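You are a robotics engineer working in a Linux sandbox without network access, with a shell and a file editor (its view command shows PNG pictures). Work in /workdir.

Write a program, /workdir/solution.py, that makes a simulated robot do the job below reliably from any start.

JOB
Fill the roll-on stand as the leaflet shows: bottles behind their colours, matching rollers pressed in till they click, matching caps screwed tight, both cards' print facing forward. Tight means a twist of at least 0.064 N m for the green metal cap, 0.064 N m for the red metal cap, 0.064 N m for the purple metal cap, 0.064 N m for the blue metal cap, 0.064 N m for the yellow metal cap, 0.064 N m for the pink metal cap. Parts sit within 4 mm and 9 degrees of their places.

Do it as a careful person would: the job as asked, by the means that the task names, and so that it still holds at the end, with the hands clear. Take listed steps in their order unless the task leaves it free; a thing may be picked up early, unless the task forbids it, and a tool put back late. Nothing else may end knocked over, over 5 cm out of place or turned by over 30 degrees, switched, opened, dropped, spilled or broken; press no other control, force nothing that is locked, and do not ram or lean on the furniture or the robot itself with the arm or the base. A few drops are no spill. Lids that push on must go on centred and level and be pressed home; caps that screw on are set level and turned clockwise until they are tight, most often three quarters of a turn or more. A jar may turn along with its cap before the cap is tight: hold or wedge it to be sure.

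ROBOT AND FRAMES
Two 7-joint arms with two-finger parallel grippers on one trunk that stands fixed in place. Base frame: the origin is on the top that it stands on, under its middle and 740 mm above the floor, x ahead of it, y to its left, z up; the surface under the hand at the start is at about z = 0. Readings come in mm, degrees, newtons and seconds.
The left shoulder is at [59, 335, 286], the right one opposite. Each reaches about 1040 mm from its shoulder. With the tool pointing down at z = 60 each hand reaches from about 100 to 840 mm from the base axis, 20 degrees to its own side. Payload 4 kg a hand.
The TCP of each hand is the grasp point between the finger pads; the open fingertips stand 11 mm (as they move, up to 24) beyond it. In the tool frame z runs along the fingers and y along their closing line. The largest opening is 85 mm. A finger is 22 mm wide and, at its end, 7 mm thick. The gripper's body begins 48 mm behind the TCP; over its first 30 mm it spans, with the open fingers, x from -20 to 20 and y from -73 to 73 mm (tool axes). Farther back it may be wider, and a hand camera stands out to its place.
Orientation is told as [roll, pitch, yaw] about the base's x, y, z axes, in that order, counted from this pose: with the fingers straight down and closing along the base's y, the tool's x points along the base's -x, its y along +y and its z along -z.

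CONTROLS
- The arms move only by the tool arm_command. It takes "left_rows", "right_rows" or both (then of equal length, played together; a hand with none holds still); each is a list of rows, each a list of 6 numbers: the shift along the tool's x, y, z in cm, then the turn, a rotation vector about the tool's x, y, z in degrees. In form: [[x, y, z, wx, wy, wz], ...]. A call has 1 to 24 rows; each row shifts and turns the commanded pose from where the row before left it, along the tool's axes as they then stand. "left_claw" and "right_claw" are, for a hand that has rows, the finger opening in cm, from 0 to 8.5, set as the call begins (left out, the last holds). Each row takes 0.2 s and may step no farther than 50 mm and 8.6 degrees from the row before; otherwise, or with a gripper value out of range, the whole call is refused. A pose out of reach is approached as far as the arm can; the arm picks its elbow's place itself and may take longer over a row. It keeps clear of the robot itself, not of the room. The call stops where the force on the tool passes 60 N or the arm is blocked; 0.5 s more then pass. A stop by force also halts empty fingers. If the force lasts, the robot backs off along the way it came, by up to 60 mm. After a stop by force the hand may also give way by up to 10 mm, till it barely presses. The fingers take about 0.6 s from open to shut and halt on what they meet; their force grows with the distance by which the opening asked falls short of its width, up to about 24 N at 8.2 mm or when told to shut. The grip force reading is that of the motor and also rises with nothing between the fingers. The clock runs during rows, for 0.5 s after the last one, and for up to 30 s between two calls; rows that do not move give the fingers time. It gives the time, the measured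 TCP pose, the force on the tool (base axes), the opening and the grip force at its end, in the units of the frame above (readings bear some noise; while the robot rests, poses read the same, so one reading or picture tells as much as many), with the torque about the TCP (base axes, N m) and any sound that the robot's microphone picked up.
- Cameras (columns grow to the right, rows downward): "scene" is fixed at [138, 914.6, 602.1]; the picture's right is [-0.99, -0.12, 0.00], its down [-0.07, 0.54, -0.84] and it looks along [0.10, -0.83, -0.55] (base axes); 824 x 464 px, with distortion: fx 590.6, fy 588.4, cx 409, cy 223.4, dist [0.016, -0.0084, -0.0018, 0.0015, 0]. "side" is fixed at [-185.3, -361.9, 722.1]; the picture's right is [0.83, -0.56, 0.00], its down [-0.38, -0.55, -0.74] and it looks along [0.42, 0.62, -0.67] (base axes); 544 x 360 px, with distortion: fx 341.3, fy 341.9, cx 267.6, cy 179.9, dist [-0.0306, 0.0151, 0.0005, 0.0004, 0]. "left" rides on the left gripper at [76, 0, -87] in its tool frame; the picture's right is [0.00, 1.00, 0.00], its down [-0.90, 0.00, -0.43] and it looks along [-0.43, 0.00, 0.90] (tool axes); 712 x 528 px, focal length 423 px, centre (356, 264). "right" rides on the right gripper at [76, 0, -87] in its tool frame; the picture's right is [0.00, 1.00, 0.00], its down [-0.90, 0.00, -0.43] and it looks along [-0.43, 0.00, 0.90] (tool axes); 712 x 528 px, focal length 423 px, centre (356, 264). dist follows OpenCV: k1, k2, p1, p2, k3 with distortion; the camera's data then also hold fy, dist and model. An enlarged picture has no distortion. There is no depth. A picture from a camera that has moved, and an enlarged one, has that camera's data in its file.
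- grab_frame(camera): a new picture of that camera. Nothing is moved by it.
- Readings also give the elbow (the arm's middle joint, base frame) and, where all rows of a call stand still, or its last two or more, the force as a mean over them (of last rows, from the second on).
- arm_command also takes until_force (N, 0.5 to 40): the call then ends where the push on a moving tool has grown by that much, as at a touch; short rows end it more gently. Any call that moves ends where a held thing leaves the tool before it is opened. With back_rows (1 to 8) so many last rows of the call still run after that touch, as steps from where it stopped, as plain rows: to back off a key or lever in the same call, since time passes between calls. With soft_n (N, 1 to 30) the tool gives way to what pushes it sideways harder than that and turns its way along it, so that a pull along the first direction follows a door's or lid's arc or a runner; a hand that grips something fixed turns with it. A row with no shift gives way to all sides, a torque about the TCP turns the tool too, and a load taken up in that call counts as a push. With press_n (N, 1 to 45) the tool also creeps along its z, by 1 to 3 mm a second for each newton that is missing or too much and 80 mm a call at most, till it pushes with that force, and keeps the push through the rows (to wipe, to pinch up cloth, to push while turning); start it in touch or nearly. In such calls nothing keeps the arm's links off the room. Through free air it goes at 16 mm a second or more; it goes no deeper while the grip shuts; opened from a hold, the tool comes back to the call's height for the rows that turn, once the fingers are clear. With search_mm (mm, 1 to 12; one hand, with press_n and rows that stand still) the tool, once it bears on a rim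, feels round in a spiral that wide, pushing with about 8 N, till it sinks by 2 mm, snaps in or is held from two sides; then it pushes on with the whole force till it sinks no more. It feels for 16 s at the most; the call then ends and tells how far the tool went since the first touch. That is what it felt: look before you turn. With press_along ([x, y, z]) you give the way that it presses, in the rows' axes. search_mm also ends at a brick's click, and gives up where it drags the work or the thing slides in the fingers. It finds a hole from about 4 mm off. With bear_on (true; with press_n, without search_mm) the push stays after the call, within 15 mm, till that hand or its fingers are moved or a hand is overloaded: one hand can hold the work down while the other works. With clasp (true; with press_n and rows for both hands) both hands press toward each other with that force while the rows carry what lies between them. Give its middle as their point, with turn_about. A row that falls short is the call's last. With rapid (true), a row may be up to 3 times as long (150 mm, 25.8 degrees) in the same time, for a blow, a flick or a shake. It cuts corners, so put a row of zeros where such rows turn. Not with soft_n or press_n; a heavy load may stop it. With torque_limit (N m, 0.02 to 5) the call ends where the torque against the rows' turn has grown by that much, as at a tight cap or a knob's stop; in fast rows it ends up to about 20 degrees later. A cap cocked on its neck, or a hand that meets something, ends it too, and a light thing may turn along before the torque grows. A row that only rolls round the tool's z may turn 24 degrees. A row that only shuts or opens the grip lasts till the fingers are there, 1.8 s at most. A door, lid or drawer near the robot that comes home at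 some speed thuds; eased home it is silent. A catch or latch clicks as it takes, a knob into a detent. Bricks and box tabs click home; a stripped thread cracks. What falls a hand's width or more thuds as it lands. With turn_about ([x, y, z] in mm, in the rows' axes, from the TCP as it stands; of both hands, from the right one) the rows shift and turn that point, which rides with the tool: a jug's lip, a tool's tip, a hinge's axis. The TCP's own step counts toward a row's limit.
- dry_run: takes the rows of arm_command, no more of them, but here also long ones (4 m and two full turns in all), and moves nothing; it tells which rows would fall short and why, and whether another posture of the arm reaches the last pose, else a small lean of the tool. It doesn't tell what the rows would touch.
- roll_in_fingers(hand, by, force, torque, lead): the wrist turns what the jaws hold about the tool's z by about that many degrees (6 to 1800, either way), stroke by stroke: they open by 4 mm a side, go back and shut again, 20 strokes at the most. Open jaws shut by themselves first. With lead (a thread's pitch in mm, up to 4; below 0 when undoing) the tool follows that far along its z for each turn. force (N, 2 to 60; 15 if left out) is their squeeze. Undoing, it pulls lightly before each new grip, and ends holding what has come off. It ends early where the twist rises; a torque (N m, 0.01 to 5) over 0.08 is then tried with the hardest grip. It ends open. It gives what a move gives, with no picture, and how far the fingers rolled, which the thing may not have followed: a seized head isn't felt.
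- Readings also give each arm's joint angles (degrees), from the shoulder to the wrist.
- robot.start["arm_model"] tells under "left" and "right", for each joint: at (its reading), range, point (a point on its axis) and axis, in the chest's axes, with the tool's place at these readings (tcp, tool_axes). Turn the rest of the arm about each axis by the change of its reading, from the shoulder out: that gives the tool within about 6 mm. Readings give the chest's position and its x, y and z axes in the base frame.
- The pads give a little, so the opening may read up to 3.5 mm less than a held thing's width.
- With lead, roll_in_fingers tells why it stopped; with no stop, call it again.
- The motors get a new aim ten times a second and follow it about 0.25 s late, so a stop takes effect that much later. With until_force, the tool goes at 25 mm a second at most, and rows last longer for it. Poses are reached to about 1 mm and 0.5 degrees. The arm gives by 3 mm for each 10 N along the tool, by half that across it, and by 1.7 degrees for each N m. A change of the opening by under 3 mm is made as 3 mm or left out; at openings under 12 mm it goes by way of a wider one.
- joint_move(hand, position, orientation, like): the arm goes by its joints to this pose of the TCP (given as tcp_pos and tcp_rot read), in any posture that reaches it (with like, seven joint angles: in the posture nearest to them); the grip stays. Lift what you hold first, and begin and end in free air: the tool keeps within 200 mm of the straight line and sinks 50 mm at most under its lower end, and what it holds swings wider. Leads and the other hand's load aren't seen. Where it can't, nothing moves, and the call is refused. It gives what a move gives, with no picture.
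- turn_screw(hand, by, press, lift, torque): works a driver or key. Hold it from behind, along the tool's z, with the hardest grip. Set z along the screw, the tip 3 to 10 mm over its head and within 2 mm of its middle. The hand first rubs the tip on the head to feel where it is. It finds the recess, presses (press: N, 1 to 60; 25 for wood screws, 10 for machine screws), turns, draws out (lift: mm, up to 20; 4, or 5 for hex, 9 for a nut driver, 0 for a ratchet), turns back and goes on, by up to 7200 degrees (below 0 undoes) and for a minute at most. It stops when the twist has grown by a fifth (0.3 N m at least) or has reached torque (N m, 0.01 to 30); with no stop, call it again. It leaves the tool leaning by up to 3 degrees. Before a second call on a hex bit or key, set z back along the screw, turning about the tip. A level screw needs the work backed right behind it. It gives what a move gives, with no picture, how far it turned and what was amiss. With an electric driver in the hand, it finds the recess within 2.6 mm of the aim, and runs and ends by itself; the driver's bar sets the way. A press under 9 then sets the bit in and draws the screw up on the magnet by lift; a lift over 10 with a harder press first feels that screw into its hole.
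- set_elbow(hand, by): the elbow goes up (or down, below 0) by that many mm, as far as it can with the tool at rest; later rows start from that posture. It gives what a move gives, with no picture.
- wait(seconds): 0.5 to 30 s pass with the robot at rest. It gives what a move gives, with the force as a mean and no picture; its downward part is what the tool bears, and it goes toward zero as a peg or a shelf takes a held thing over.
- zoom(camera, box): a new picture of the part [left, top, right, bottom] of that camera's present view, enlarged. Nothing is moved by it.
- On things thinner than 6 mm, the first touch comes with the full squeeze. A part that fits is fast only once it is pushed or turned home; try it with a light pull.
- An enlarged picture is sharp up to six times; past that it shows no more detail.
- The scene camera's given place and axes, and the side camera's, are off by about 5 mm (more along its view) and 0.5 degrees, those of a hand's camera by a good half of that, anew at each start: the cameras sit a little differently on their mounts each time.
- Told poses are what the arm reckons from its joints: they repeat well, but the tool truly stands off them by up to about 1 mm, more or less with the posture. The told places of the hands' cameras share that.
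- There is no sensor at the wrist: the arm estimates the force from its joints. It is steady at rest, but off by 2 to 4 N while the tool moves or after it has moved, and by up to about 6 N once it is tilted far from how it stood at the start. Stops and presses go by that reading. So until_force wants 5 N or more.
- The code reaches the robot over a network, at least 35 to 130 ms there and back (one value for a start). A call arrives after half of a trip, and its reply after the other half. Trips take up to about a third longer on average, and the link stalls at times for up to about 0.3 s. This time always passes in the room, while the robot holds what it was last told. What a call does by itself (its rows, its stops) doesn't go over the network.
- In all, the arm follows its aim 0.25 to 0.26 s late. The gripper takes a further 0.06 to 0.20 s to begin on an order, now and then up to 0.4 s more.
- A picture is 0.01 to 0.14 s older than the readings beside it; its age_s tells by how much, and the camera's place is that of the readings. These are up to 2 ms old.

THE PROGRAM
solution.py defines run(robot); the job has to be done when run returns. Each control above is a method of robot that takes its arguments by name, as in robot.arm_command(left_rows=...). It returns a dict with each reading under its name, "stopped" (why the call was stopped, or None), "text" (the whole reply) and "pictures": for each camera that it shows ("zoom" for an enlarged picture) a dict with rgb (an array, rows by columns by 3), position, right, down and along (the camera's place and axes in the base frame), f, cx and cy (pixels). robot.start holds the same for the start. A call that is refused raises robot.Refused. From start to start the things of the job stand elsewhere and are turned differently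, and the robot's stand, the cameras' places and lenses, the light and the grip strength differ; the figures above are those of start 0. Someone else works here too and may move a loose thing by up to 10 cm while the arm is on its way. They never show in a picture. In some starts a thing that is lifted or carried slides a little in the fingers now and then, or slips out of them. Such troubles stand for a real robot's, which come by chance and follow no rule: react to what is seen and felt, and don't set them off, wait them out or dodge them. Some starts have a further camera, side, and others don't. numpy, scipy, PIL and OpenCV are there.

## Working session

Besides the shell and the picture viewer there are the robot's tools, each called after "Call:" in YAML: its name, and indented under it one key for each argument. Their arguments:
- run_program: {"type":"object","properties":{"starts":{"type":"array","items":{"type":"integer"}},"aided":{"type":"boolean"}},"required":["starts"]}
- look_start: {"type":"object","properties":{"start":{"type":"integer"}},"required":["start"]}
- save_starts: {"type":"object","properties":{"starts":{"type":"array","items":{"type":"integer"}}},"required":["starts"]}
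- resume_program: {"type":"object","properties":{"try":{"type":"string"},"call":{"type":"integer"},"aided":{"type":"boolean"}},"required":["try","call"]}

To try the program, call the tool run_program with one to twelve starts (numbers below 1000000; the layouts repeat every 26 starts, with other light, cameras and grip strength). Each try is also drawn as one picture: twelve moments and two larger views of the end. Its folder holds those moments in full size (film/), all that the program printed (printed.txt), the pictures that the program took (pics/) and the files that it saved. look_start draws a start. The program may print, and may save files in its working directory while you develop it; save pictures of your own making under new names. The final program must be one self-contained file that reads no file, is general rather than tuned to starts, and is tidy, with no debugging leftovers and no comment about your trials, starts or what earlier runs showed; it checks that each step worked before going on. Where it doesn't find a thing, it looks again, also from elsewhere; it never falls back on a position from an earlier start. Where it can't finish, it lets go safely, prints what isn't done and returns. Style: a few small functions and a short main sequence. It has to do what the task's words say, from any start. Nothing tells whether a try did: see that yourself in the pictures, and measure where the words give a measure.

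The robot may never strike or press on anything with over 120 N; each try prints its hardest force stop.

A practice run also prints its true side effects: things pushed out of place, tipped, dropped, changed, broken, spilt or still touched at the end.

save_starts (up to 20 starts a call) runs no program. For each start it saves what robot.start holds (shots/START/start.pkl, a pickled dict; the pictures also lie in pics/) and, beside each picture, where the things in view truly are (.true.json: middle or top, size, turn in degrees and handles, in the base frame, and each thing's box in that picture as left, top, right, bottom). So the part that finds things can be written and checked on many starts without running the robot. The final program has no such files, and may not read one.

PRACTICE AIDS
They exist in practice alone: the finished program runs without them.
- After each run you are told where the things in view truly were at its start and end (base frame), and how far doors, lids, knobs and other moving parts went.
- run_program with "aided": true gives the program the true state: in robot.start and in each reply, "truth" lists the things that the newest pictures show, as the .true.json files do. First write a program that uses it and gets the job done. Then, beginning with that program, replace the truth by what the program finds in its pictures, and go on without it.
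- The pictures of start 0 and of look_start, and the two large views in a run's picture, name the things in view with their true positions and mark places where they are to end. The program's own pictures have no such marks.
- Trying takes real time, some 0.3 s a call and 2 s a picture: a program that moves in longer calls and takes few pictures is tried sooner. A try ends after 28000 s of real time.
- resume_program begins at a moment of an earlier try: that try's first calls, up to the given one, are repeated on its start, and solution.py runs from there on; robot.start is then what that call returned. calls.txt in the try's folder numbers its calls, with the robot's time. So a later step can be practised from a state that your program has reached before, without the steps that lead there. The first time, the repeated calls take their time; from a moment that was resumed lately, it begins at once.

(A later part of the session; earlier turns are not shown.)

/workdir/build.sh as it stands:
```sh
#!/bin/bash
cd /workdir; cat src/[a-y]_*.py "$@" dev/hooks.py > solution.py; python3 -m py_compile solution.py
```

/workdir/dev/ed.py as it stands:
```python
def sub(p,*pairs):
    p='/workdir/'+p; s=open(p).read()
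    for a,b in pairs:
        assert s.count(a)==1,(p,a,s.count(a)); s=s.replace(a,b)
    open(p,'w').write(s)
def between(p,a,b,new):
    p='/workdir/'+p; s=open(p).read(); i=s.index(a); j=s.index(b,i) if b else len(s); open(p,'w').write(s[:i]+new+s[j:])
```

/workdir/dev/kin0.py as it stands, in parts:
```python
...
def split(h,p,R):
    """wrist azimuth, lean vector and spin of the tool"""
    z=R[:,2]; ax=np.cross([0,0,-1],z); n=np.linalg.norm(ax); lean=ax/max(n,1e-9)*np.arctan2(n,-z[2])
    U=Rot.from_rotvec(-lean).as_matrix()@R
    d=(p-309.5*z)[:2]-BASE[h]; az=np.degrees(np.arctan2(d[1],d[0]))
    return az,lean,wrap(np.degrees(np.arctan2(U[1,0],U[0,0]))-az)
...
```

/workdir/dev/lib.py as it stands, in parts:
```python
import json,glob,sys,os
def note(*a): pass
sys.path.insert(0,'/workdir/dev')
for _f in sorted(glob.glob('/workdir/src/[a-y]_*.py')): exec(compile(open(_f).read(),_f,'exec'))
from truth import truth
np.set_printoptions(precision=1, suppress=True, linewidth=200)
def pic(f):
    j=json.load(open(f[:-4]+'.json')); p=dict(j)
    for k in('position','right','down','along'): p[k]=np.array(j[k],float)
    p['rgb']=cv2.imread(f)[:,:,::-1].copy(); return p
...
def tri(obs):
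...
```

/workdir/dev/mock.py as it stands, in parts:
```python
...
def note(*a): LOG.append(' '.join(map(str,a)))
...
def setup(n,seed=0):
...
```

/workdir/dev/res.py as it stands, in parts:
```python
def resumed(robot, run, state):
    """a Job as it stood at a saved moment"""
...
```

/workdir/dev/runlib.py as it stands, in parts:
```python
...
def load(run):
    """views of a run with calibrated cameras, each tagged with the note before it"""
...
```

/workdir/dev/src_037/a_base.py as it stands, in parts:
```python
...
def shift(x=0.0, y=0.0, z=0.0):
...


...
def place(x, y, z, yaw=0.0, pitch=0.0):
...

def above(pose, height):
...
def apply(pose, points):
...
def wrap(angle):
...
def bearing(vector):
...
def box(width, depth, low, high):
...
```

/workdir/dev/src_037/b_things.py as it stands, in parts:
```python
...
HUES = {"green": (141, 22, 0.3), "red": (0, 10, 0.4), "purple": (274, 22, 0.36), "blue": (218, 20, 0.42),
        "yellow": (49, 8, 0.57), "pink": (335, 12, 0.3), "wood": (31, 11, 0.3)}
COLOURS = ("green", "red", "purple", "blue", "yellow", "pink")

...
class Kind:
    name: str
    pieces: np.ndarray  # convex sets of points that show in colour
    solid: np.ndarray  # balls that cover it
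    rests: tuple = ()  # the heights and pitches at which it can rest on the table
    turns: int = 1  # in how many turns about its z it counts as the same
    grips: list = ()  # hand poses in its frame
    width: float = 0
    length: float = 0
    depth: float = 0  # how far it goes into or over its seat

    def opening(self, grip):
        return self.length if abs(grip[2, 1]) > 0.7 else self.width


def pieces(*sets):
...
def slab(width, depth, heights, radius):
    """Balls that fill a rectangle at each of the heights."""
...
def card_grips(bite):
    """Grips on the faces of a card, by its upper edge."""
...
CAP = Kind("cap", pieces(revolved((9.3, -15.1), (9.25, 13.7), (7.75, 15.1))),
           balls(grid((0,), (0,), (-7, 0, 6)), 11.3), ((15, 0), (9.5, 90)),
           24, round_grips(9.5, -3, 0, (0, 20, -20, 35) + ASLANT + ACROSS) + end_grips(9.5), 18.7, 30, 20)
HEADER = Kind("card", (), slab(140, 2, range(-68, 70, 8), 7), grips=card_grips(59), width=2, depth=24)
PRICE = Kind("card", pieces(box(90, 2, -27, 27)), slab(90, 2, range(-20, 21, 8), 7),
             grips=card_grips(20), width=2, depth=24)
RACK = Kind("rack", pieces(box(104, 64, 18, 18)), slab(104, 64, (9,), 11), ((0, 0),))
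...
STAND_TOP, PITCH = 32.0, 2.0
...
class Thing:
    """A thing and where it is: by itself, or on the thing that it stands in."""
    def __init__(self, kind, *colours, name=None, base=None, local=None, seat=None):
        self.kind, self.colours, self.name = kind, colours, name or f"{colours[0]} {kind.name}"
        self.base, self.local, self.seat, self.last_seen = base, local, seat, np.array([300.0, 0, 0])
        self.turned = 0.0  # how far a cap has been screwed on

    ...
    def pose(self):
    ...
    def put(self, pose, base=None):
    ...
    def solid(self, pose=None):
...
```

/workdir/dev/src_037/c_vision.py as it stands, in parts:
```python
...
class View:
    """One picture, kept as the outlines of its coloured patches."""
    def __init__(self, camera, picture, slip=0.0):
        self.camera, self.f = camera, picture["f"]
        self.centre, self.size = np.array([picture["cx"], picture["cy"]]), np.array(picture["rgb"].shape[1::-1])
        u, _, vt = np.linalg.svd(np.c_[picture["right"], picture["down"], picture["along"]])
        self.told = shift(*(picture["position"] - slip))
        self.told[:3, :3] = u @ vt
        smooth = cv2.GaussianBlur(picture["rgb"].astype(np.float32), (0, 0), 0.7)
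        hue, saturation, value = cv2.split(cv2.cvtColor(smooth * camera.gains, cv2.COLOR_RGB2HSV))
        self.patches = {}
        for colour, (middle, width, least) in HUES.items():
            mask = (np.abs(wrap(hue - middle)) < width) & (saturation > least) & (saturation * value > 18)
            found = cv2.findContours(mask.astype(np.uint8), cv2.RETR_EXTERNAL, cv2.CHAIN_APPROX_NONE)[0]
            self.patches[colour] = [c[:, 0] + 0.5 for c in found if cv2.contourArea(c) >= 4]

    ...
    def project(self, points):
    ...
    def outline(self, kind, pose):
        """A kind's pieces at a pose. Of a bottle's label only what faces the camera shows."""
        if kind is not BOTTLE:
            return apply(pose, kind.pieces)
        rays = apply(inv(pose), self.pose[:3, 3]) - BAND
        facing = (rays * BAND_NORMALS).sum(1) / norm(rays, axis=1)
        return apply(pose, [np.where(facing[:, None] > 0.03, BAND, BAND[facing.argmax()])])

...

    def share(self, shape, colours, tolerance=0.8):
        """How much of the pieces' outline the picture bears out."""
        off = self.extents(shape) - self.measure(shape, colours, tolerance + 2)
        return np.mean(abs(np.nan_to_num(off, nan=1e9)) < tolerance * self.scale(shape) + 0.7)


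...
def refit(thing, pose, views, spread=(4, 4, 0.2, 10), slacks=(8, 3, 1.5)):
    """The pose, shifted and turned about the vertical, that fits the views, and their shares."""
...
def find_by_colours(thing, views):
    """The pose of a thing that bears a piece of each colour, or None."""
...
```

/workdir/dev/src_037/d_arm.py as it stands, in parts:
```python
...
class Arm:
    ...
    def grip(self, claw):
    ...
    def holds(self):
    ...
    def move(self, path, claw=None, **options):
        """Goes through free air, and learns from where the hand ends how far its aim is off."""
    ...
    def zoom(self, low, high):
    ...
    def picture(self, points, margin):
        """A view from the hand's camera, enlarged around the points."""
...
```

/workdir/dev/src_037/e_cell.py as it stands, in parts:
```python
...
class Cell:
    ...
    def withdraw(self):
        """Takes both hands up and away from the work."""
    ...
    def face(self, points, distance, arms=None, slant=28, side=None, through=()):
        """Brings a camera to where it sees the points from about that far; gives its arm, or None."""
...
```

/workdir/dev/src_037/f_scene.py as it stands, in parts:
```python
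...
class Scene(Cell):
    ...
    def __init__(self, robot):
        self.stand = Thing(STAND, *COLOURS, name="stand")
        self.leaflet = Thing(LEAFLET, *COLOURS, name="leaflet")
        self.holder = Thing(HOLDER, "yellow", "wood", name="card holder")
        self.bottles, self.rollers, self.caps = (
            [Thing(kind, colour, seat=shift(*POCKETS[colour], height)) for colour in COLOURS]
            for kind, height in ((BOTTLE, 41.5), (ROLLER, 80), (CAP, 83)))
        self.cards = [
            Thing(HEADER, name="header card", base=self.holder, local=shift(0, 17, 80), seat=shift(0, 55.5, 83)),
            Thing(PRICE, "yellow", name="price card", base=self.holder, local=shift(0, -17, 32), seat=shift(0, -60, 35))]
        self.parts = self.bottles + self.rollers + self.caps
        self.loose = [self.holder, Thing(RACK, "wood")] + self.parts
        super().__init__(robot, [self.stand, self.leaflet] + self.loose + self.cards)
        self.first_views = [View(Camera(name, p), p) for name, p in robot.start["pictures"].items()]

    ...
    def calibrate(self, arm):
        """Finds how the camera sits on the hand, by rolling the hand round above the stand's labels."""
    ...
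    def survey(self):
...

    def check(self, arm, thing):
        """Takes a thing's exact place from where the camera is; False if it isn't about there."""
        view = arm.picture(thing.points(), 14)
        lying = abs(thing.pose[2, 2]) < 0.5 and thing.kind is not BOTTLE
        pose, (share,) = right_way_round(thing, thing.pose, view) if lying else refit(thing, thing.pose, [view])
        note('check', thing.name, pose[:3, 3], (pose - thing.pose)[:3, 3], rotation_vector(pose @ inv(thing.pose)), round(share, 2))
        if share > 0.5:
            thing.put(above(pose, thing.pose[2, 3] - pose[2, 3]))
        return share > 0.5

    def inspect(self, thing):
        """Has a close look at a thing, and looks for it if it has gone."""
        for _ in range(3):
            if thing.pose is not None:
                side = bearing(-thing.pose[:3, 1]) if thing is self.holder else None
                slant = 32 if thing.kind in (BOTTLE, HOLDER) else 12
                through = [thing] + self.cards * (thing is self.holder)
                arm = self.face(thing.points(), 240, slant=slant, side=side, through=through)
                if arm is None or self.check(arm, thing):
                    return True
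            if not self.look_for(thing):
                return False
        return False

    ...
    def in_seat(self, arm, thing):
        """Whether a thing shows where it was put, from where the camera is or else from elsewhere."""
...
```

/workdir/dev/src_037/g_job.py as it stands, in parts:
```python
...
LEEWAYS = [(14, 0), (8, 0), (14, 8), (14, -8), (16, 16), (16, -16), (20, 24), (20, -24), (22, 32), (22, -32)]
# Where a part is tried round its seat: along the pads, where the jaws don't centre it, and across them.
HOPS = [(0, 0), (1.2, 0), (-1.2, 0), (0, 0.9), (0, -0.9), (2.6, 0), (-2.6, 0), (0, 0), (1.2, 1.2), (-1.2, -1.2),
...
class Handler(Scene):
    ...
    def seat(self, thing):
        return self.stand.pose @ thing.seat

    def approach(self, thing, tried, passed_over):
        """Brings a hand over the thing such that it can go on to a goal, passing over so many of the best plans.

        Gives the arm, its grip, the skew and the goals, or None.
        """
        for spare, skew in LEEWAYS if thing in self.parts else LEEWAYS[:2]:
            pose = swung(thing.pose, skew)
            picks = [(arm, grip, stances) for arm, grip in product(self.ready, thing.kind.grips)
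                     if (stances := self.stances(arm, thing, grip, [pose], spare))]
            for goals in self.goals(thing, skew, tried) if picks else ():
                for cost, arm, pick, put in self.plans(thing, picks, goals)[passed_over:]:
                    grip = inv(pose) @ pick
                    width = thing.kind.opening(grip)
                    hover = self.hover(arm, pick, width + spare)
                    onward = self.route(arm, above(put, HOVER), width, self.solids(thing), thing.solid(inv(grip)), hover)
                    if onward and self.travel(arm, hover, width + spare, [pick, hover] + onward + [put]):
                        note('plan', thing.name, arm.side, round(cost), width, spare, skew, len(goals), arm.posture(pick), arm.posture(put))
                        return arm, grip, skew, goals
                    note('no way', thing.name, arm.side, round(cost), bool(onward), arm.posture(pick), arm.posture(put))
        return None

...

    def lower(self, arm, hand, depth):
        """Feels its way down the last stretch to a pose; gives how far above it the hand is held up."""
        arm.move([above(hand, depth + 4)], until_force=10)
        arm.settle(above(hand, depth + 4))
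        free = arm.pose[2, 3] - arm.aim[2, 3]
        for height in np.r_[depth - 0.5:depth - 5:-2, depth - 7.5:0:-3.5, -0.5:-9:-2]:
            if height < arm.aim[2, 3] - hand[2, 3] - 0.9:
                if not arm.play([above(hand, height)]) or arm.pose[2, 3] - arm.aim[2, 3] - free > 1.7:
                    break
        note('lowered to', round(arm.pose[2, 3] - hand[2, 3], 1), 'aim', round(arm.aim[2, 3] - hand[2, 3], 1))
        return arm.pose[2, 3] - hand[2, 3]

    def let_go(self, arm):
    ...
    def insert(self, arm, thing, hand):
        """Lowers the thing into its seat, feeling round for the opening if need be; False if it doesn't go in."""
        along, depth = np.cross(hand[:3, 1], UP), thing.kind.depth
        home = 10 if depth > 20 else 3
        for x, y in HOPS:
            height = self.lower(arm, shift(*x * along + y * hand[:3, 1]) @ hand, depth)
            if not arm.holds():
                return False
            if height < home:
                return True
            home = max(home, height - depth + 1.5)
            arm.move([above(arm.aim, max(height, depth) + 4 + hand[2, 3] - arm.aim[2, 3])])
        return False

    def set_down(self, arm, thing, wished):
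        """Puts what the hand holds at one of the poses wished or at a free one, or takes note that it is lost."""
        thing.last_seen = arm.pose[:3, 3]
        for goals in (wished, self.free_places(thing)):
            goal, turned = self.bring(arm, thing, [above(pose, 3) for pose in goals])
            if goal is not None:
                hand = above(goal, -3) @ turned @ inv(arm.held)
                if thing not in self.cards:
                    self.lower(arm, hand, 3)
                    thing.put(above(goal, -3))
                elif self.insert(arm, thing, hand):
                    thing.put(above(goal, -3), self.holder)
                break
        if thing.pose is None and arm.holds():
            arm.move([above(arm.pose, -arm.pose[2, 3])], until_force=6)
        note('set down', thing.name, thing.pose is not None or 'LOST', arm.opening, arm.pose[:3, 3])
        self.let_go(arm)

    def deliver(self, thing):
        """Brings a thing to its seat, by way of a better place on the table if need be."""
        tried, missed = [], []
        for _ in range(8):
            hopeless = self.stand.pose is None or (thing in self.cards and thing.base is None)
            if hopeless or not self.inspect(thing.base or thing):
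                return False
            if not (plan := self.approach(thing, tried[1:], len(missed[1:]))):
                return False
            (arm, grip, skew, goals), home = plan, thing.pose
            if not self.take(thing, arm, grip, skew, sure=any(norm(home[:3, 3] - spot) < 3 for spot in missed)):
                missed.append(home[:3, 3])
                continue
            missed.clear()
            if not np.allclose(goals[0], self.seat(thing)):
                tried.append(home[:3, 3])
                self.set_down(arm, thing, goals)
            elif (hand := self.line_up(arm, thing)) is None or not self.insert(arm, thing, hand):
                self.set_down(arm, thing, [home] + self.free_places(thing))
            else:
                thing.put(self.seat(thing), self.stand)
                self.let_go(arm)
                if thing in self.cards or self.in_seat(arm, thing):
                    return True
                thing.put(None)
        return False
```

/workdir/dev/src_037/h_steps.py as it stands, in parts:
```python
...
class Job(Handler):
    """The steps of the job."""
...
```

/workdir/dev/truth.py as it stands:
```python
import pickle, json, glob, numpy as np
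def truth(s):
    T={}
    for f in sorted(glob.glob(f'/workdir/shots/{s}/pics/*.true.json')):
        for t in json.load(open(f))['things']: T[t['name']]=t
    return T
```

View /tmp/m.png

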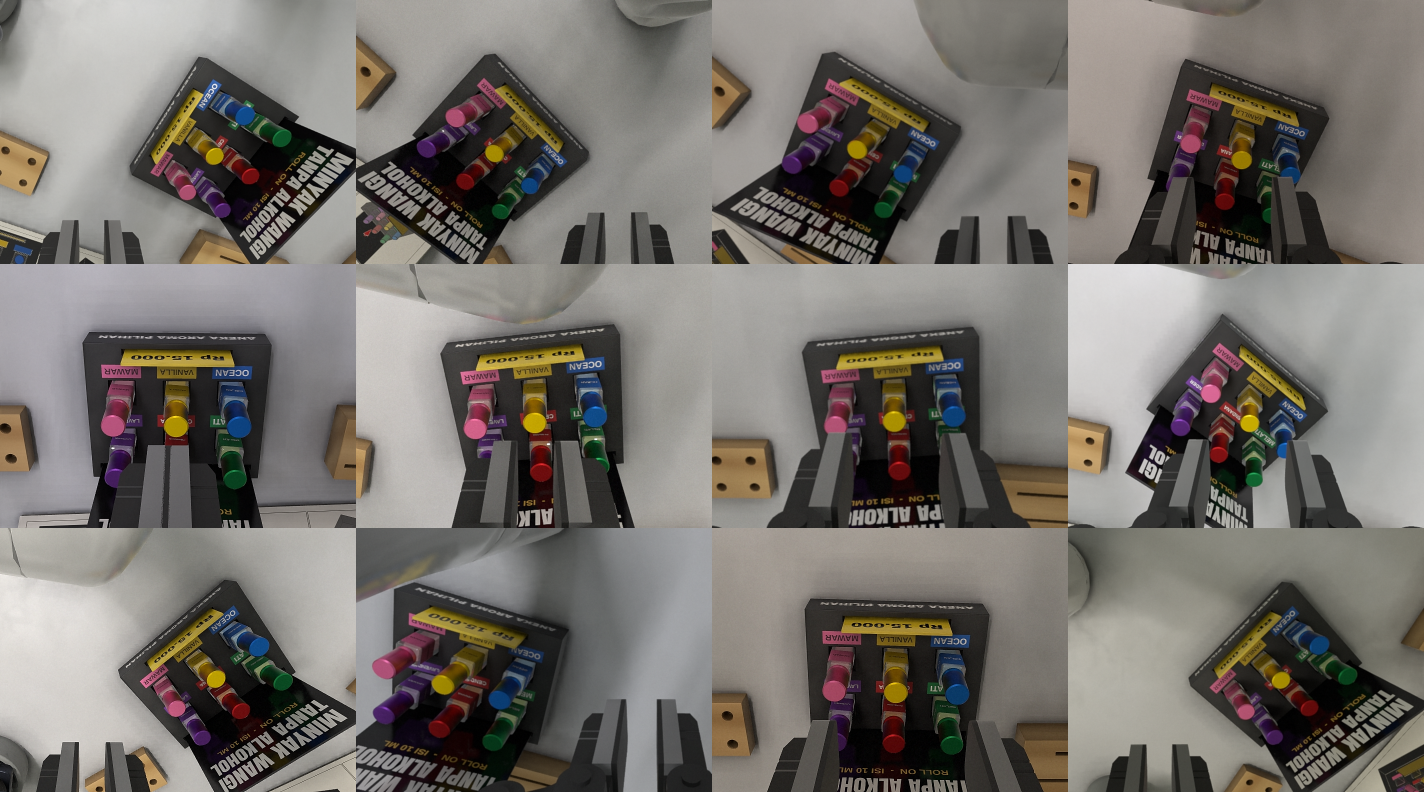

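```bash
cd /workdir; python3 - <<'E'
import sys; sys.path.insert(0,'dev')
from ed import *
sub('src/b_things.py',
 ('''    depth: float = 0  # how far it goes into or over its seat
''','''    depth: float = 0  # how far it goes into or over its seat
    drop: float = 0  # how far above its seat it is let go, as the hand has no room lower down
'''),
 ('''HEADER = Kind("card", (), slab(140, 2, range(-68, 70, 8), 7), grips=card_grips(59), width=2, depth=24)
''','''HEADER = Kind("card", pieces(box(140, 2, -75, 75)), slab(140, 2, range(-68, 70, 8), 7),
              grips=card_grips(59), width=2, length=150, depth=24)
'''),
 ('grips=card_grips(20), width=2, depth=24)','grips=card_grips(11), width=2, length=54, depth=24, drop=9)'),
 ('''        self.turned = 0.0''','''        self.slot = local  # a card's place in the holder
        self.turned = 0.0'''),
 ('COLOURS = ("green"','BLACK = 45  # the greatest brightness that counts as black\nCOLOURS = ("green"'))
sub('src/c_vision.py',
 ('''        self.patches = {}
        for colour, (middle, width, least) in HUES.items():
            mask = (np.abs(wrap(hue - middle)) < width) & (saturation > least) & (saturation * value > 18)
''','''        masks = {colour: (np.abs(wrap(hue - middle)) < width) & (saturation > least) & (saturation * value > 18)
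                 for colour, (middle, width, least) in HUES.items()}
        self.patches = {}
        for colour, mask in dict(masks, black=value < BLACK).items():
'''),
 ('''        """A kind's pieces at a pose. Of a bottle's label only what faces the camera shows."""
''','''        """What shows of a kind's pieces at a pose: a card above its slot, a bottle's label where it faces the camera."""
        if kind in (HEADER, PRICE):
            return np.maximum(apply(pose, kind.pieces), (-np.inf, -np.inf, STAND_TOP))
'''))
sub('src/f_scene.py',
 ('Thing(HEADER, name=','Thing(HEADER, "black", name='),
 ('''    def check(self, arm, thing):
''','''    def look_for_card(self, card):
        """Finds a lost card where it can have stayed upright: in or on the holder or the stand."""
        card.put(None)
        slots = [(base, base.pose @ slot) for base, slot in ((self.holder, card.slot), (self.stand, card.seat))
                 if base.pose is not None]
        for side, (base, inside) in product((0, 180), slots):
            poses = [inside, above(inside, STAND_TOP + card.kind.length / 2 - inside[2, 3])]
            points = [apply(pose, card.kind.pieces) for pose in poses]
            if arm := self.face(points, 330, slant=35, side=bearing(-base.pose[:3, 1]) + side, through=self.things):
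                view = arm.picture(points, 20)
                (_, within), (pose, on_top) = (refit(card, p, [view], (8, 8, 0.2, 10), (16, 6, 2)) for p in poses)
                note('card', card.name, base.name, side, within.round(2).tolist(), on_top.round(2).tolist(), pose[:3, 3])
                if max(within, on_top) > 0.35:
                    card.put(*((inside, base) if within >= on_top else (pose,)))
                    return True
        return False

    def check(self, arm, thing):
'''),
 ('''        """Has a close look at a thing, and looks for it if it has gone."""
''','''        """Has a close look at a thing, and looks for it if it has gone."""
        if thing in self.cards:
            return self.inspect(self.holder) if thing.base is self.holder else self.look_for_card(thing)
'''))
sub('src/g_job.py',
 ('''        return self.stand.pose @ thing.seat
''','''        return above(self.stand.pose @ thing.seat, thing.kind.drop)
'''),
 ('LEEWAYS if thing in self.parts else LEEWAYS[:2]','LEEWAYS if thing in self.parts else CARD_LEEWAYS'),
 ('''# Where a part is tried round''','''CARD_LEEWAYS = [(22, 0), (14, 0), (8, 0)]
# Where a part is tried round'''),
 ('def lower(self, arm, hand, depth):','def lower(self, arm, hand, depth, beyond=9):'),
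 ('-0.5:-9:-2]','-0.5:-beyond:-2]'),
 ('@ hand, depth)\n            if not arm.holds():','@ hand, depth, 9 - 8 * bool(thing.kind.drop))\n            if not arm.holds():'),
 ('''    def set_down(self''','''    def push_home(self, arm, card):
        """Follows a card that was let go above its seat with the shut fingertips; whether its edge is felt at its height."""
        hover = arm.aim
        card.put(self.stand.pose @ card.seat, self.stand)
        touch = above(hover, card.points()[..., 2].max() + 11 * abs(hover[2, 0]) - hover[2, 3])
        arm.grip(0)
        height = self.lower(arm, touch, 7)
        arm.move([hover])
        return abs(height) < 3.5

    def set_down(self'''),
 ('''            hopeless = self.stand.pose is None or (thing in self.cards and thing.base is None)
            if hopeless or not self.inspect(thing.base or thing):
                return False
''','''            if self.stand.pose is None or not self.inspect(thing):
                return False
            if thing.base is self.stand:
                return True
'''),
 ('''                if thing in self.cards or self.in_seat(arm, thing):
''','''                if self.push_home(arm, thing) if thing.kind.drop else thing in self.cards or self.in_seat(arm, thing):
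'''))
E
cat dev/mc.py; grep -n "lower" dev/mock.py dev/mc.py dev/why.py; grep -n "opening(" src/*.py | head -3; cat dev/res.py
```

```text
from mock import *
K=int(sys.argv[1]); D,A=((2,8),6) if os.environ.get("SMALL") else ((30,100),15)
for n in map(int,sys.argv[2:]):
  res=[]
  for k in range(K):
    LOG.clear(); t=time.time(); lib.refit=refit; R,job=setup(n); rng=np.random.default_rng(100*n+k)
    for p in job.parts: p.put(above(job.seat(p),-4*(p.kind is CAP)),job.stand)
    if job.holder.pose is None: break
    if k:
        x=(job.holder,job.stand)[k%2]; P=x.pose
        for _ in range(50):
            Q=nudged(P,rng.uniform(*D)*heading(rng.uniform(0,360)),turn(z=rng.uniform(-A,A)))
            if gap(x.solid(Q),job.solids(x,*job.parts,*job.cards))>8: x.put(Q); break
    ok=[job.deliver(c) for c in job.cards]
    res.append(''.join('.X'[not o] for o in ok)+('' if all(ok) else f" {k} h{job.holder.pose[:2,3].round()} s{job.stand.pose[:2,3].round()}"))
  print(n,res,flush=True)
dev/mock.py:90:    job.lower=lambda arm,hand,d:(arm.move([hand]),0)[1]
src/b_things.py:23:    def opening(self, grip):
src/g_job.py:40:        found = [(self.cost_at(arm, hand, thing.kind.opening(grip) + spare, solids), hand, pose)
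src/g_job.py:105:                    width = thing.kind.opening(grip)

def resumed(robot, run, state):
    """a Job as it stood at a saved moment"""
    import pickle
    st=pickle.load(open(f'/workdir/runs/{run}/{state}.pkl','rb')); now=robot.start
    n=int(run.split('start')[1])
    first=pickle.load(open(f'/workdir/runs/{run}/start.pkl','rb')) if __import__('os').path.exists(f'/workdir/runs/{run}/start.pkl') else pickle.load(open(f'/workdir/shots/{n}/start.pkl','rb'))
    robot.start=first; job=Job(robot); names={t.name:t for t in job.things}
    for a in job.arms:
        a.read(now); a.aim=a.pose; a.claw=a.opening; a.camera.offset=st['off'][a.side]; a.slip=st['slip'][a.side]
        if 'aim' in st: a.aim,a.claw=st['aim'][a.side]
    if 'things' in st:
        for t in job.things: b,t.local,t.last_seen=st['things'][t.name]; t.base=b and names[b]
        job.ready=[a for a in job.arms if a.side in st['ready']]
    else:
        for t in [job.stand,job.leaflet]+job.loose: t.put(st['poses'][t.name])
    job.mind_neighbours()
    return job
```

```bash
cd /workdir; python3 - <<'E'
import sys; sys.path.insert(0,'dev')
from ed import *
sub('src/g_job.py',
 ('9 - 8 * bool(thing.kind.drop))','beyond)'),
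 ('        home = 10 if depth > 20 else 3\n','        home, beyond = 10 if depth > 20 else 3, 1 if thing.kind.drop else 9\n'),
 ('"""Feels its way down the last stretch to a pose; gives how far above it the hand is held up."""','"""Feels its way down the last stretch to a pose and beyond; gives how far above it the hand is held up."""'),
 ('''                if self.push_home(arm, thing) if thing.kind.drop else thing in self.cards or self.in_seat(arm, thing):
                    return True
''','''                if thing.kind is HEADER or (self.push_home if thing.kind is PRICE else self.in_seat)(arm, thing):
                    return True
'''),
 ('"""Follows a card that was let go above its seat with the shut fingertips; whether its edge is felt at its height."""','"""Follows a card down its slot with the shut fingertips; whether its edge is felt where it belongs."""'))
sub('dev/mock.py',('job.lower=lambda arm,hand,d:','job.lower=lambda arm,hand,d,b=9:'))
E
cd dev; export OMP_NUM_THREADS=1; nproc; time (seq 0 25 | timeout 400 xargs -P $(nproc) -n 2 python3 mc.py 2 2>&1 | sort -n | cut -c1-150)
```

```text
1
0 ['..', '..']
1 ['..', '..']
2 ['..', '..']
3 ['..', '..']
4 ['..', '..']
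5 ['..', '..']
6 ['..', '..']
7 ['..', '..']
8 ['..', '..']
9 ['..', '.X 1 h[ 507. -147.] s[ 234. -356.]']
10 ['..', '..']
11 ['..', '..']
12 ['..', '..']
13 ['..', '..']
14 ['..', '..']
15 ['..', '..']
16 ['..', '..']
17 ['..', '..']
18 ['..', '..']
19 ['..', '..']
20 ['..', '..']
21 ['..', '.X 1 h[ 311. -263.] s[ 176. -477.]']
22 ['..', '..']
23 ['..', '..']
24 ['..', '..']
25 ['..', '..']
real	3m39.185s
user	3m36.131s
sys	0m3.003s
```

Call:
save_starts:
  starts: [135]

```text
shots/135: start.pkl, pics/000_scene.true.json, pics/000_right.true.json, pics/000_left.true.json, pics/000_side.true.json
```

```bash
cd /workdir; export OMP_NUM_THREADS=1; mkdir -p /tmp/old/dev && cp dev/{mc,mock,lib,truth}.py /tmp/old/dev/ && sed -i "s#/workdir/src/#/workdir/dev/src_037/#; s#sys.path.insert(0,'/workdir/dev')#sys.path.append('/workdir/dev')#" /tmp/old/dev/lib.py && cd /workdir/dev && timeout 200 python3 /tmp/old/dev/mc.py 2 9 21; cd /workdir; python3 - <<'E'
import json,glob,os
import numpy as np
fs=sorted(glob.glob('runs/037_start135/pics/*zoom.json'),key=lambda f:int(os.path.basename(f).split('_')[0]))
for f in fs[:48]:
    j=json.load(open(f)); print(os.path.basename(f)[:-10],np.round(j['position']).astype(int).tolist(),round(j['f']),end=' | ')
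E
```

```text
9 ['..', '.X 1 h[ 507. -147.] s[ 234. -356.]']
21 ['..', '.X 1 h[ 311. -263.] s[ 176. -477.]']
008 [68, 166, 345] 846 | 009 [68, 166, 345] 846 | 010 [68, 166, 345] 846 | 011 [68, 166, 345] 846 | 015 [342, 389, 390] 846 | 016 [342, 389, 390] 846 | 017 [342, 389, 390] 846 | 018 [342, 389, 390] 846 | 021 [185, 85, 345] 846 | 022 [185, 85, 345] 846 | 023 [185, 85, 345] 846 | 024 [185, 85, 345] 846 | 030 [374, 48, 345] 846 | 031 [374, 48, 345] 846 | 032 [374, 48, 345] 846 | 033 [374, 48, 345] 846 | 041 [54, 215, 389] 846 | 042 [54, 215, 389] 846 | 043 [54, 215, 389] 846 | 044 [54, 215, 389] 846 | 049 [319, 68, 322] 1344 | 052 [295, 190, 322] 918 | 056 [187, 126, 322] 958 | 060 [186, 126, 228] 700 | 064 [295, 190, 228] 668 | 069 [318, 67, 229] 954 | 076 [194, 91, 325] 922 | 080 [316, 68, 324] 1356 | 083 [297, 191, 323] 921 | 087 [295, 191, 229] 672 | 092 [316, 66, 229] 958 | 098 [193, 91, 229] 673 | 104 [361, -62, 244] 896 | 107 [280, -205, 244] 941 | 111 [610, 246, 264] 1175 | 114 [461, 285, 266] 1194 | 118 [401, 326, 265] 1187 | 121 [132, -57, 246] 1292 | 125 [374, 278, 242] 2007 | 132 [213, 345, 193] 1641 | 140 [194, 123, 256] 904 | 142 [194, 124, 194] 1073 | 143 [194, 124, 194] 654 | 159 [194, 124, 202] 1654 | 162 [244, 242, 242] 1905 | 165 [298, 263, 193] 1636 | 173 [161, 158, 255] 990 | 176 [162, 158, 193] 1068 | 
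```

```bash
cd /workdir/dev; export OMP_NUM_THREADS=1; cat > mk135.py <<'E'
from mock import *
import pickle
R,job0=setup(5)
first=pickle.load(open('/workdir/shots/135/start.pkl','rb'))
class Rb: start=first
job=Job(Rb); P='/workdir/runs/037_start135/pics/'
job.stand.put(place(262,121,0,-136))
for arm,ns in zip(job.arms,((49,52,56,60,64,69),(76,80,83,87,92,98))):
    it=iter(ns); arm.picture=lambda *a,arm=arm,it=it:View(arm.camera,pic(P+'%03d_zoom.png'%next(it)),arm.slip)
    job.travel=lambda *a:True
    print(job.calibrate(arm),arm.camera.offset[:3,3],job.stand.pose[:3,3])
vs=[View(job.arms[0].camera,pic(P+'%03d_zoom.png'%n)) for n in (15,16,17,18,30,31,32,33)]
print('leaflet',job0.leaflet.pose[:3,3],bearing(job0.leaflet.pose[:3,0]),find_by_colours(job.leaflet,job.first_views))
job.leaflet.put(job0.leaflet.pose); job.stand.put(place(263,122,0,-137)); job.holder.put(place(466.5,219.5,0,-143))
job.loose[1].put(job0.loose[1].pose)
for p in job.parts: p.put(above(job.seat(p),-4*(p.kind is CAP)),job.stand)
job.cards[0].put(job.seat(job.cards[0]),job.stand); job.cards[1].put(None)
st=dict(off={a.side:a.camera.offset for a in job.arms},slip={a.side:a.slip for a in job.arms},
  things={t.name:(t.base and t.base.name,t.local,t.last_seen) for t in job.things},ready=['right','left'])
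pickle.dump(st,open('/workdir/runs/037_start135/lost.pkl','wb'))
E
timeout 100 python3 mk135.py; cat > /workdir/dev/t135.py <<'E'


def run(robot):
    job = globals()['JOB'] = resumed(robot, '037_start135', 'lost')
    job.arms[1].claw = 0; job.arms[1].width = 2
    job.let_go(job.arms[1])
    print('price', job.deliver(job.cards[1]))
    print('see header', job.look_for_card(job.cards[0]), job.cards[0].base and job.cards[0].base.name)
    print('see price', job.look_for_card(job.cards[1]), job.cards[1].base and job.cards[1].base.name)
    job.withdraw()
E
cd /workdir; ./build.sh dev/res.py dev/t135.py
```

```text
True [ 0.6 -0.5  5.7] [262.6 120.9   0. ]
True [ 1.5  0.3 -3.9] [262.9 120.3   0. ]
leaflet [360.5 -42.2  -0.8] -138.00791307018602 [[ -0.7   0.7   0.  357.6]
 [ -0.7  -0.7   0.  -43.7]
 [  0.    0.    1.    0. ]
 [  0.    0.    0.    1. ]]
```

Call:
resume_program:
  try: "037_start135"
  call: 1373

```text
start 135: the program ran to its end; ended at 1721 s after 69 calls; force stops 0; side effects: none; picture: runs/040_start135/film.png
truly, at the start (base frame, mm): roll-on stand middle [262.0, 121.0, 16.0], turned -136.0 degrees; green roll-on bottle middle [296.0, 306.0, 34.0], turned -162.0 degrees; red roll-on bottle middle [469.0, 329.0, 34.0], turned -141.0 degrees; purple roll-on bottle middle [245.0, 277.0, 34.0], turned -154.0 degrees; blue roll-on bottle middle [318.0, 366.0, 34.0], turned -149.0 degrees; yellow roll-on bottle middle [235.0, 325.0, 34.0], turned 155.0 degrees; pink roll-on bottle middle [369.0, 241.0, 34.0], turned 164.0 degrees; header card middle [477.0, 206.0, 80.0], turned -143.0 degrees; price card middle [456.0, 233.0, 32.0], turned -143.0 degrees; green roller insert middle [287.0, -15.0, 6.0], turned 110.0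 degrees; red roller insert middle [175.0, 236.0, 6.0], turned -53.0 degrees; purple roller insert middle [163.0, -18.0, 6.0], turned 49.0 degrees; blue roller insert middle [89.0, -110.0, 6.0], turned 86.0 degrees; yellow roller insert middle [73.0, -147.0, 6.0], turned -141.0 degrees; pink roller insert middle [41.0, 206.0, 6.0], turned -64.0 degrees; green metal cap middle [78.0, 158.0, 9.0], turned -109.0 degrees
truly, at the end (base frame, mm): roll-on stand middle [263.0, 122.0, 16.0], turned -137.0 degrees; green roll-on bottle middle [316.0, 135.0, 42.0], turned -142.0 degrees; red roll-on bottle middle [281.0, 102.0, 42.0], turned -142.0 degrees; purple roll-on bottle middle [245.0, 70.0, 42.0], turned -142.0 degrees; blue roll-on bottle middle [283.0, 170.0, 42.0], turned -142.0 degrees; yellow roll-on bottle middle [248.0, 138.0, 42.0], turned 128.0 degrees; pink roll-on bottle middle [213.0, 105.0, 42.0], turned 128.0 degrees; header card middle [300.0, 81.0, 83.0], turned -137.0 degrees; price card middle [222.0, 165.0, 35.0], turned -137.0 degrees; green metal cap middle [316.0, 135.0, 80.0], turned 155.0 degrees; red metal cap middle [281.0, 102.0, 80.0], turned -146.0 degrees; purple metal cap middle [245.0, 70.0, 80.0], turned -79.0 degrees; blue metal cap middle [283.0, 170.0, 80.0], turned -165.0 degrees; yellow metal cap middle [248.0, 138.0, 80.0], turned 137.0 degrees; pink metal cap middle [213.0, 105.0, 80.0], turned -177.0 degrees; card block middle [466.0, 220.0, 16.0], turned -143.0 degrees
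price True
see header True card holder
see price True stand
real 103 cpu 5
```

```bash
cd /workdir; grep -v "in reach" runs/040_start135/log.txt | cut -c1-150 | sed 's/J\[[^]]*\]*//' | grep -v "^\[[0-9.]*\] arm_c l n1 " ; python3 - <<'E'
import glob,cv2,numpy as np,os
fs=sorted(glob.glob('runs/040_start135/pics/*zoom.png'),key=lambda f:int(os.path.basename(f).split('_')[0])); print(fs)
ims=[cv2.resize(cv2.imread(f),(356,264)) for f in fs]; ims+=[ims[0]*0]*(-len(ims)%4)
cv2.imwrite('/tmp/m.png',np.vstack([np.hstack(ims[i:i+4]) for i in range(0,len(ims),4)]))
E
```

```text
[1636.1] arm_c l n3 p[459.8 235.1 121.5] r[   0.   -6. -143.] F-0.3 w10.6  {'left_claw': 1.1} 
[1637.1] arm_c l n2 p[459.9 234.2 166.7] r[   0.   -6. -143.] F0.0 w10.6   
[1639.1] arm_c l n6 p[359.8 283.2 258. ] r[   0.   -0. -110.] F0.0 w10.6   
[1639.1] zoom {'camera': 'left', 'box': [385, 108, 641, 298]}
   # card price card card holder 0 [0.38] [1.0] [460.3 232.1  59.1]
   # no way price card left 45 False [-13.7 412.1  70.1   0.   -0.   50.6] [-45.4 230.7  55.    0.   -0.   88.4]
[1643.5] arm_c l n8 p[458.1 230.2 138.1] r[  -0.    6. -143.] F-0.7 w23.9  {'left_claw': 2.4} 
   # plan price card left 47 2 22 0 1 [-17.7 391.   70.1   3.6  -4.8  54.6] [-54.  232.3  55.    4.1  -4.4  97. ]
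[1643.5] zoom {'camera': 'left', 'box': [153, 125, 560, 427]}
   # check price card [460.5 232.3  58.9] [ 0.2  0.2 -0.2] [0.  0.  0.3] 1.0
[1646.0] arm_c l n3 p[458.7 231.1 106.1] r[  -0.    6. -143.] F0.4 w23.9  {'until_force': 10} 
[1647.2] arm_c l n2 p[458.8 230.2  93.4] r[   0.    6. -143.] F0.4 w23.9  {'until_force': 10} 
[1648.2] arm_c l n2 p[458.4 231.5  94.7] r[   0.    6. -142.] F-0.4 w23.9   
[1649.2] arm_c l n2 p[458.7 230.   93.2] r[   0.    6. -143.] F0.3 w23.9   
[1650.1] arm_c l n2 p[458.4 231.   95.1] r[  -0.    6. -143.] F0.0 w23.9   
[1651.5] arm_c l n2 p[458.8 231.2  93.6] r[  -0.    6. -143.] F-0.1 w2.3  {'left_claw': 0.0} 
   # took price card [-0.3  0.3  1.2] [-0.2 -0.2 -0.2] 2.3
[1652.5] arm_c l n2 p[458.9 231.5 138.8] r[   0.    6. -143.] F-1.0 w2.3   
[1655.7] arm_c l n12 p[220.  164.  149.6] r[   0.    6. -137.] F-0.2 w2.3   
[1655.7] zoom {'camera': 'left', 'box': [237, 81, 645, 384]}
   # stand [ 0.5 -0.8  0.  -0.4] 0.83
[1657.9] arm_c l n2 p[221.  163.7 118. ] r[  -0.    6. -137.] F0.9 w2.3  {'until_force': 10} 
[1657.9] zoom {'camera': 'left', 'box': [223, 78, 689, 423]}
   # stand [-0.1 -0.   0.1 -0. ] 0.82
[1659.3] arm_c l n2 p[221.4 164.1 107.9] r[  -0.    6. -137.] F0.9 w2.3  {'until_force': 10} 
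   # lowered to -0.5 aim -0.5
[1667.7] arm_c l n3 p[221.1 163.5  79.5] r[  -0.    6. -137.] F0.7 w10.6  {'left_claw': 1.1} 
[1668.7] arm_c l n2 p[220.8 163.9 124. ] r[   0.    6. -137.] F-0.9 w10.6   
[1670.1] arm_c l n2 p[220.8 163.9 124. ] r[   0.    6. -137.] F-0.9 w0.0  {'left_claw': 0.0} 
[1671.9] arm_c l n2 p[220.9 163.3  98.2] r[   0.    6. -137.] F-0.5 w0.0  {'until_force': 10} 
   # lowered to -1.2 aim -4.5
[1677.6] arm_c l n2 p[220.7 163.7 124.1] r[   0.    6. -137.] F0.1 w0.0   
[1681.2] arm_c l n14 p[433.8 279.7 312.6] r[  0. -22. -60.] F-1.9 w0.0   
[1681.2] zoom {'camera': 'left', 'box': [213, 75, 502, 290]}
   # card header card card holder 0 [0.0] [0.04] [486.9 203.5 107. ]
[1686.7] arm_c l n21 p[ 62.1 802.  363.4] r[-0.  0. 21.] F-0.7 w0.0   
   # make way left 30 23 97
[1690.4] arm_c r n15 p[258.1 155.3 314.5] r[ -0. -22. -60.] F1.5 w28.5   
[1690.4] zoom {'camera': 'right', 'box': [209, 71, 513, 296]}
   # card header card stand 0 [0.25] [0.25] [292.2  85.6 107. ]
[1696.2] arm_c r n24 p[520.3 132.  312.5] r[  0. -22. 120.] F0.1 w28.5   
[1696.2] zoom {'camera': 'right', 'box': [214, 73, 505, 289]}
   # card header card card holder 180 [0.46] [0.46] [476.5 205.5 107. ]
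[1701.5] arm_c l n21 p[425.1 287.3 257.1] r[ -0.   0. -60.] F0.5 w0.0   
[1701.5] zoom {'camera': 'left', 'box': [267, 196, 448, 330]}
   # card price card card holder 0 [0.0] [0.0] [456.3 233.1  59. ]
[1707.5] arm_c l n24 p[-113.9  642.1  354.4] r[-0. -0. 59.] F0.9 w0.0   
[1709.1] arm_c l n5 p[-242.3  690.5  362.2] r[-0.  0. 70.] F-0.9 w0.0   
[1710.3] set_e l n0 p[-242.8  690.4  363.1] r[-0.  0. 70.] F-0.9 w0.0  {'hand': 'left', 'by': 300} 
   # make way left 30 -14 80
[1714.7] arm_c r n18 p[127.3 213.  258.8] r[   0.    0. -110.] F1.1 w28.5   
[1714.7] zoom {'camera': 'right', 'box': [379, 105, 641, 299]}
   # card price card stand 0 [0.92] [0.42] [219.9 166.4  59. ]
[1716.7] arm_c r n6 p[106.2  46.6 324.1] r[   0.    0. -110.] F1.4 w28.5   
[1718.2] arm_c l n4 p[-183.6  621.3  362.5] r[ 0. -0. 70.] F1.7 w0.0   
[1720.6] arm_c r n8 p[203.8 215.6 307.4] r[ -0.  -0. -60.] F0.5 w28.5   
[1720.6] zoom {'camera': 'right', 'box': [171, 122, 540, 395]}
['runs/040_start135/pics/1446_zoom.png', 'runs/040_start135/pics/1449_zoom.png', 'runs/040_start135/pics/1459_zoom.png', 'runs/040_start135/pics/1461_zoom.png', 'runs/040_start135/pics/1485_zoom.png', 'runs/040_start135/pics/1490_zoom.png', 'runs/040_start135/pics/1493_zoom.png', 'runs/040_start135/pics/1496_zoom.png', 'runs/040_start135/pics/1503_zoom.png', 'runs/040_start135/pics/1511_zoom.png']
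```

View /tmp/m.png

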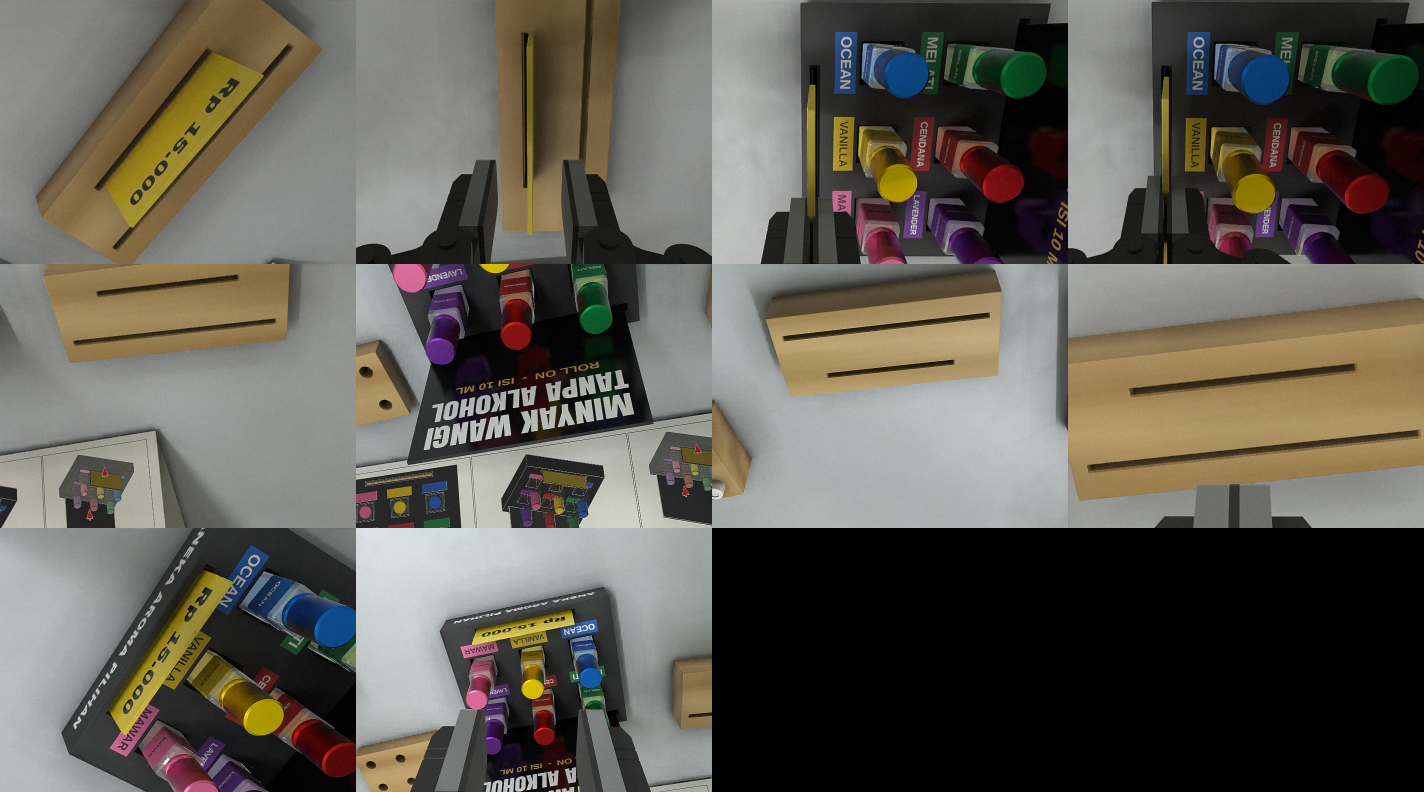

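```bash
cd /workdir; python3 - <<'E'
import sys; sys.path.insert(0,'dev')
from ed import *
sub('src/c_vision.py',
 ('''    def share(self, shape''','''    def cover(self, points, colour):
        """How many of the points show within patches of a colour, as a share."""
        return np.mean([any(cv2.pointPolygonTest(np.float32(patch), pixel, False) > 0 for patch in self.patches[colour])
                        for pixel in self.project(points).tolist()])

    def share(self, shape'''))
between('src/f_scene.py','    def look_for_card','    def check(self','''    def look_for_card(self, card):
        """Finds a lost card where it can have stayed upright: on or in the holder or the stand."""
        card.put(None)
        slots = [(base, base.pose @ slot) for base, slot in ((self.holder, card.slot), (self.stand, card.seat))
                 if base.pose is not None]
        for side, (base, inside) in product((0, 45, -45), slots):
            on_top = above(inside, STAND_TOP + card.kind.length / 2 - inside[2, 3])
            points, face = apply(on_top, card.kind.pieces), card.solid(inside)[:, :3]
            if arm := self.face(points, 330, slant=35, side=bearing(-base.pose[:3, 1]) + side, through=self.things):
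                view = arm.picture(points, 20)
                on_top, (share,) = refit(card, on_top, [view], (8, 8, 0.2, 10), (16, 6, 2))
                note('card', card.name, base.name, side, round(share, 2), on_top[:3, 3], view.cover(face[face[:, 2] > STAND_TOP + 4], card.colours[0]))
                if share > 0.7:
                    card.put(on_top)
                elif view.cover(face[face[:, 2] > STAND_TOP + 4], card.colours[0]) > 0.7:
                    card.put(inside, base)
            if card.pose is not None:
                return True
        return False

''')
E
cat > dev/tdrop.py <<'E'


def run(robot):
    job = globals()['JOB'] = Job(robot)
    assert job.survey()
    n = int(abs(job.stand.pose[0, 3]) * 7) % 3
    take, insert, done = job.take, job.insert, set()
    def lose(arm):
        arm.grip(12); arm.grip(0)
    def take2(thing, arm, *a, **k):
        ok = take(thing, arm, *a, **k); mode = (n + (thing is job.cards[1])) % 3
        if ok and thing not in done and mode < 2:
            done.add(thing); h = arm.aim
            if mode == 0 or thing is job.cards[0]:
                print(thing.name, 'let fall into holder'); arm.move([above(h, -30)], until_force=8); lose(arm)
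            else:
                print(thing.name, 'stood on holder'); g = h @ shift(y=6); arm.move([g]); arm.move([above(g, -17)]); lose(arm)
            arm.move([above(arm.aim, 40)])
        return ok
    def insert2(arm, thing, hand):
        ok = insert(arm, thing, hand)
        if ok and thing not in done:
            done.add(thing); print(thing.name, 'lost in stand'); arm.move([above(hand, 8)]); arm.grip(12); arm.move([above(hand, 50)]); arm.grip(0); return False
        return ok
    job.take, job.insert = take2, insert2
    for c in job.cards:
        print(c.name, job.deliver(c), c.base and c.base.name)
    job.withdraw()
E
./build.sh dev/tdrop.py
```

```text
(no output)
```

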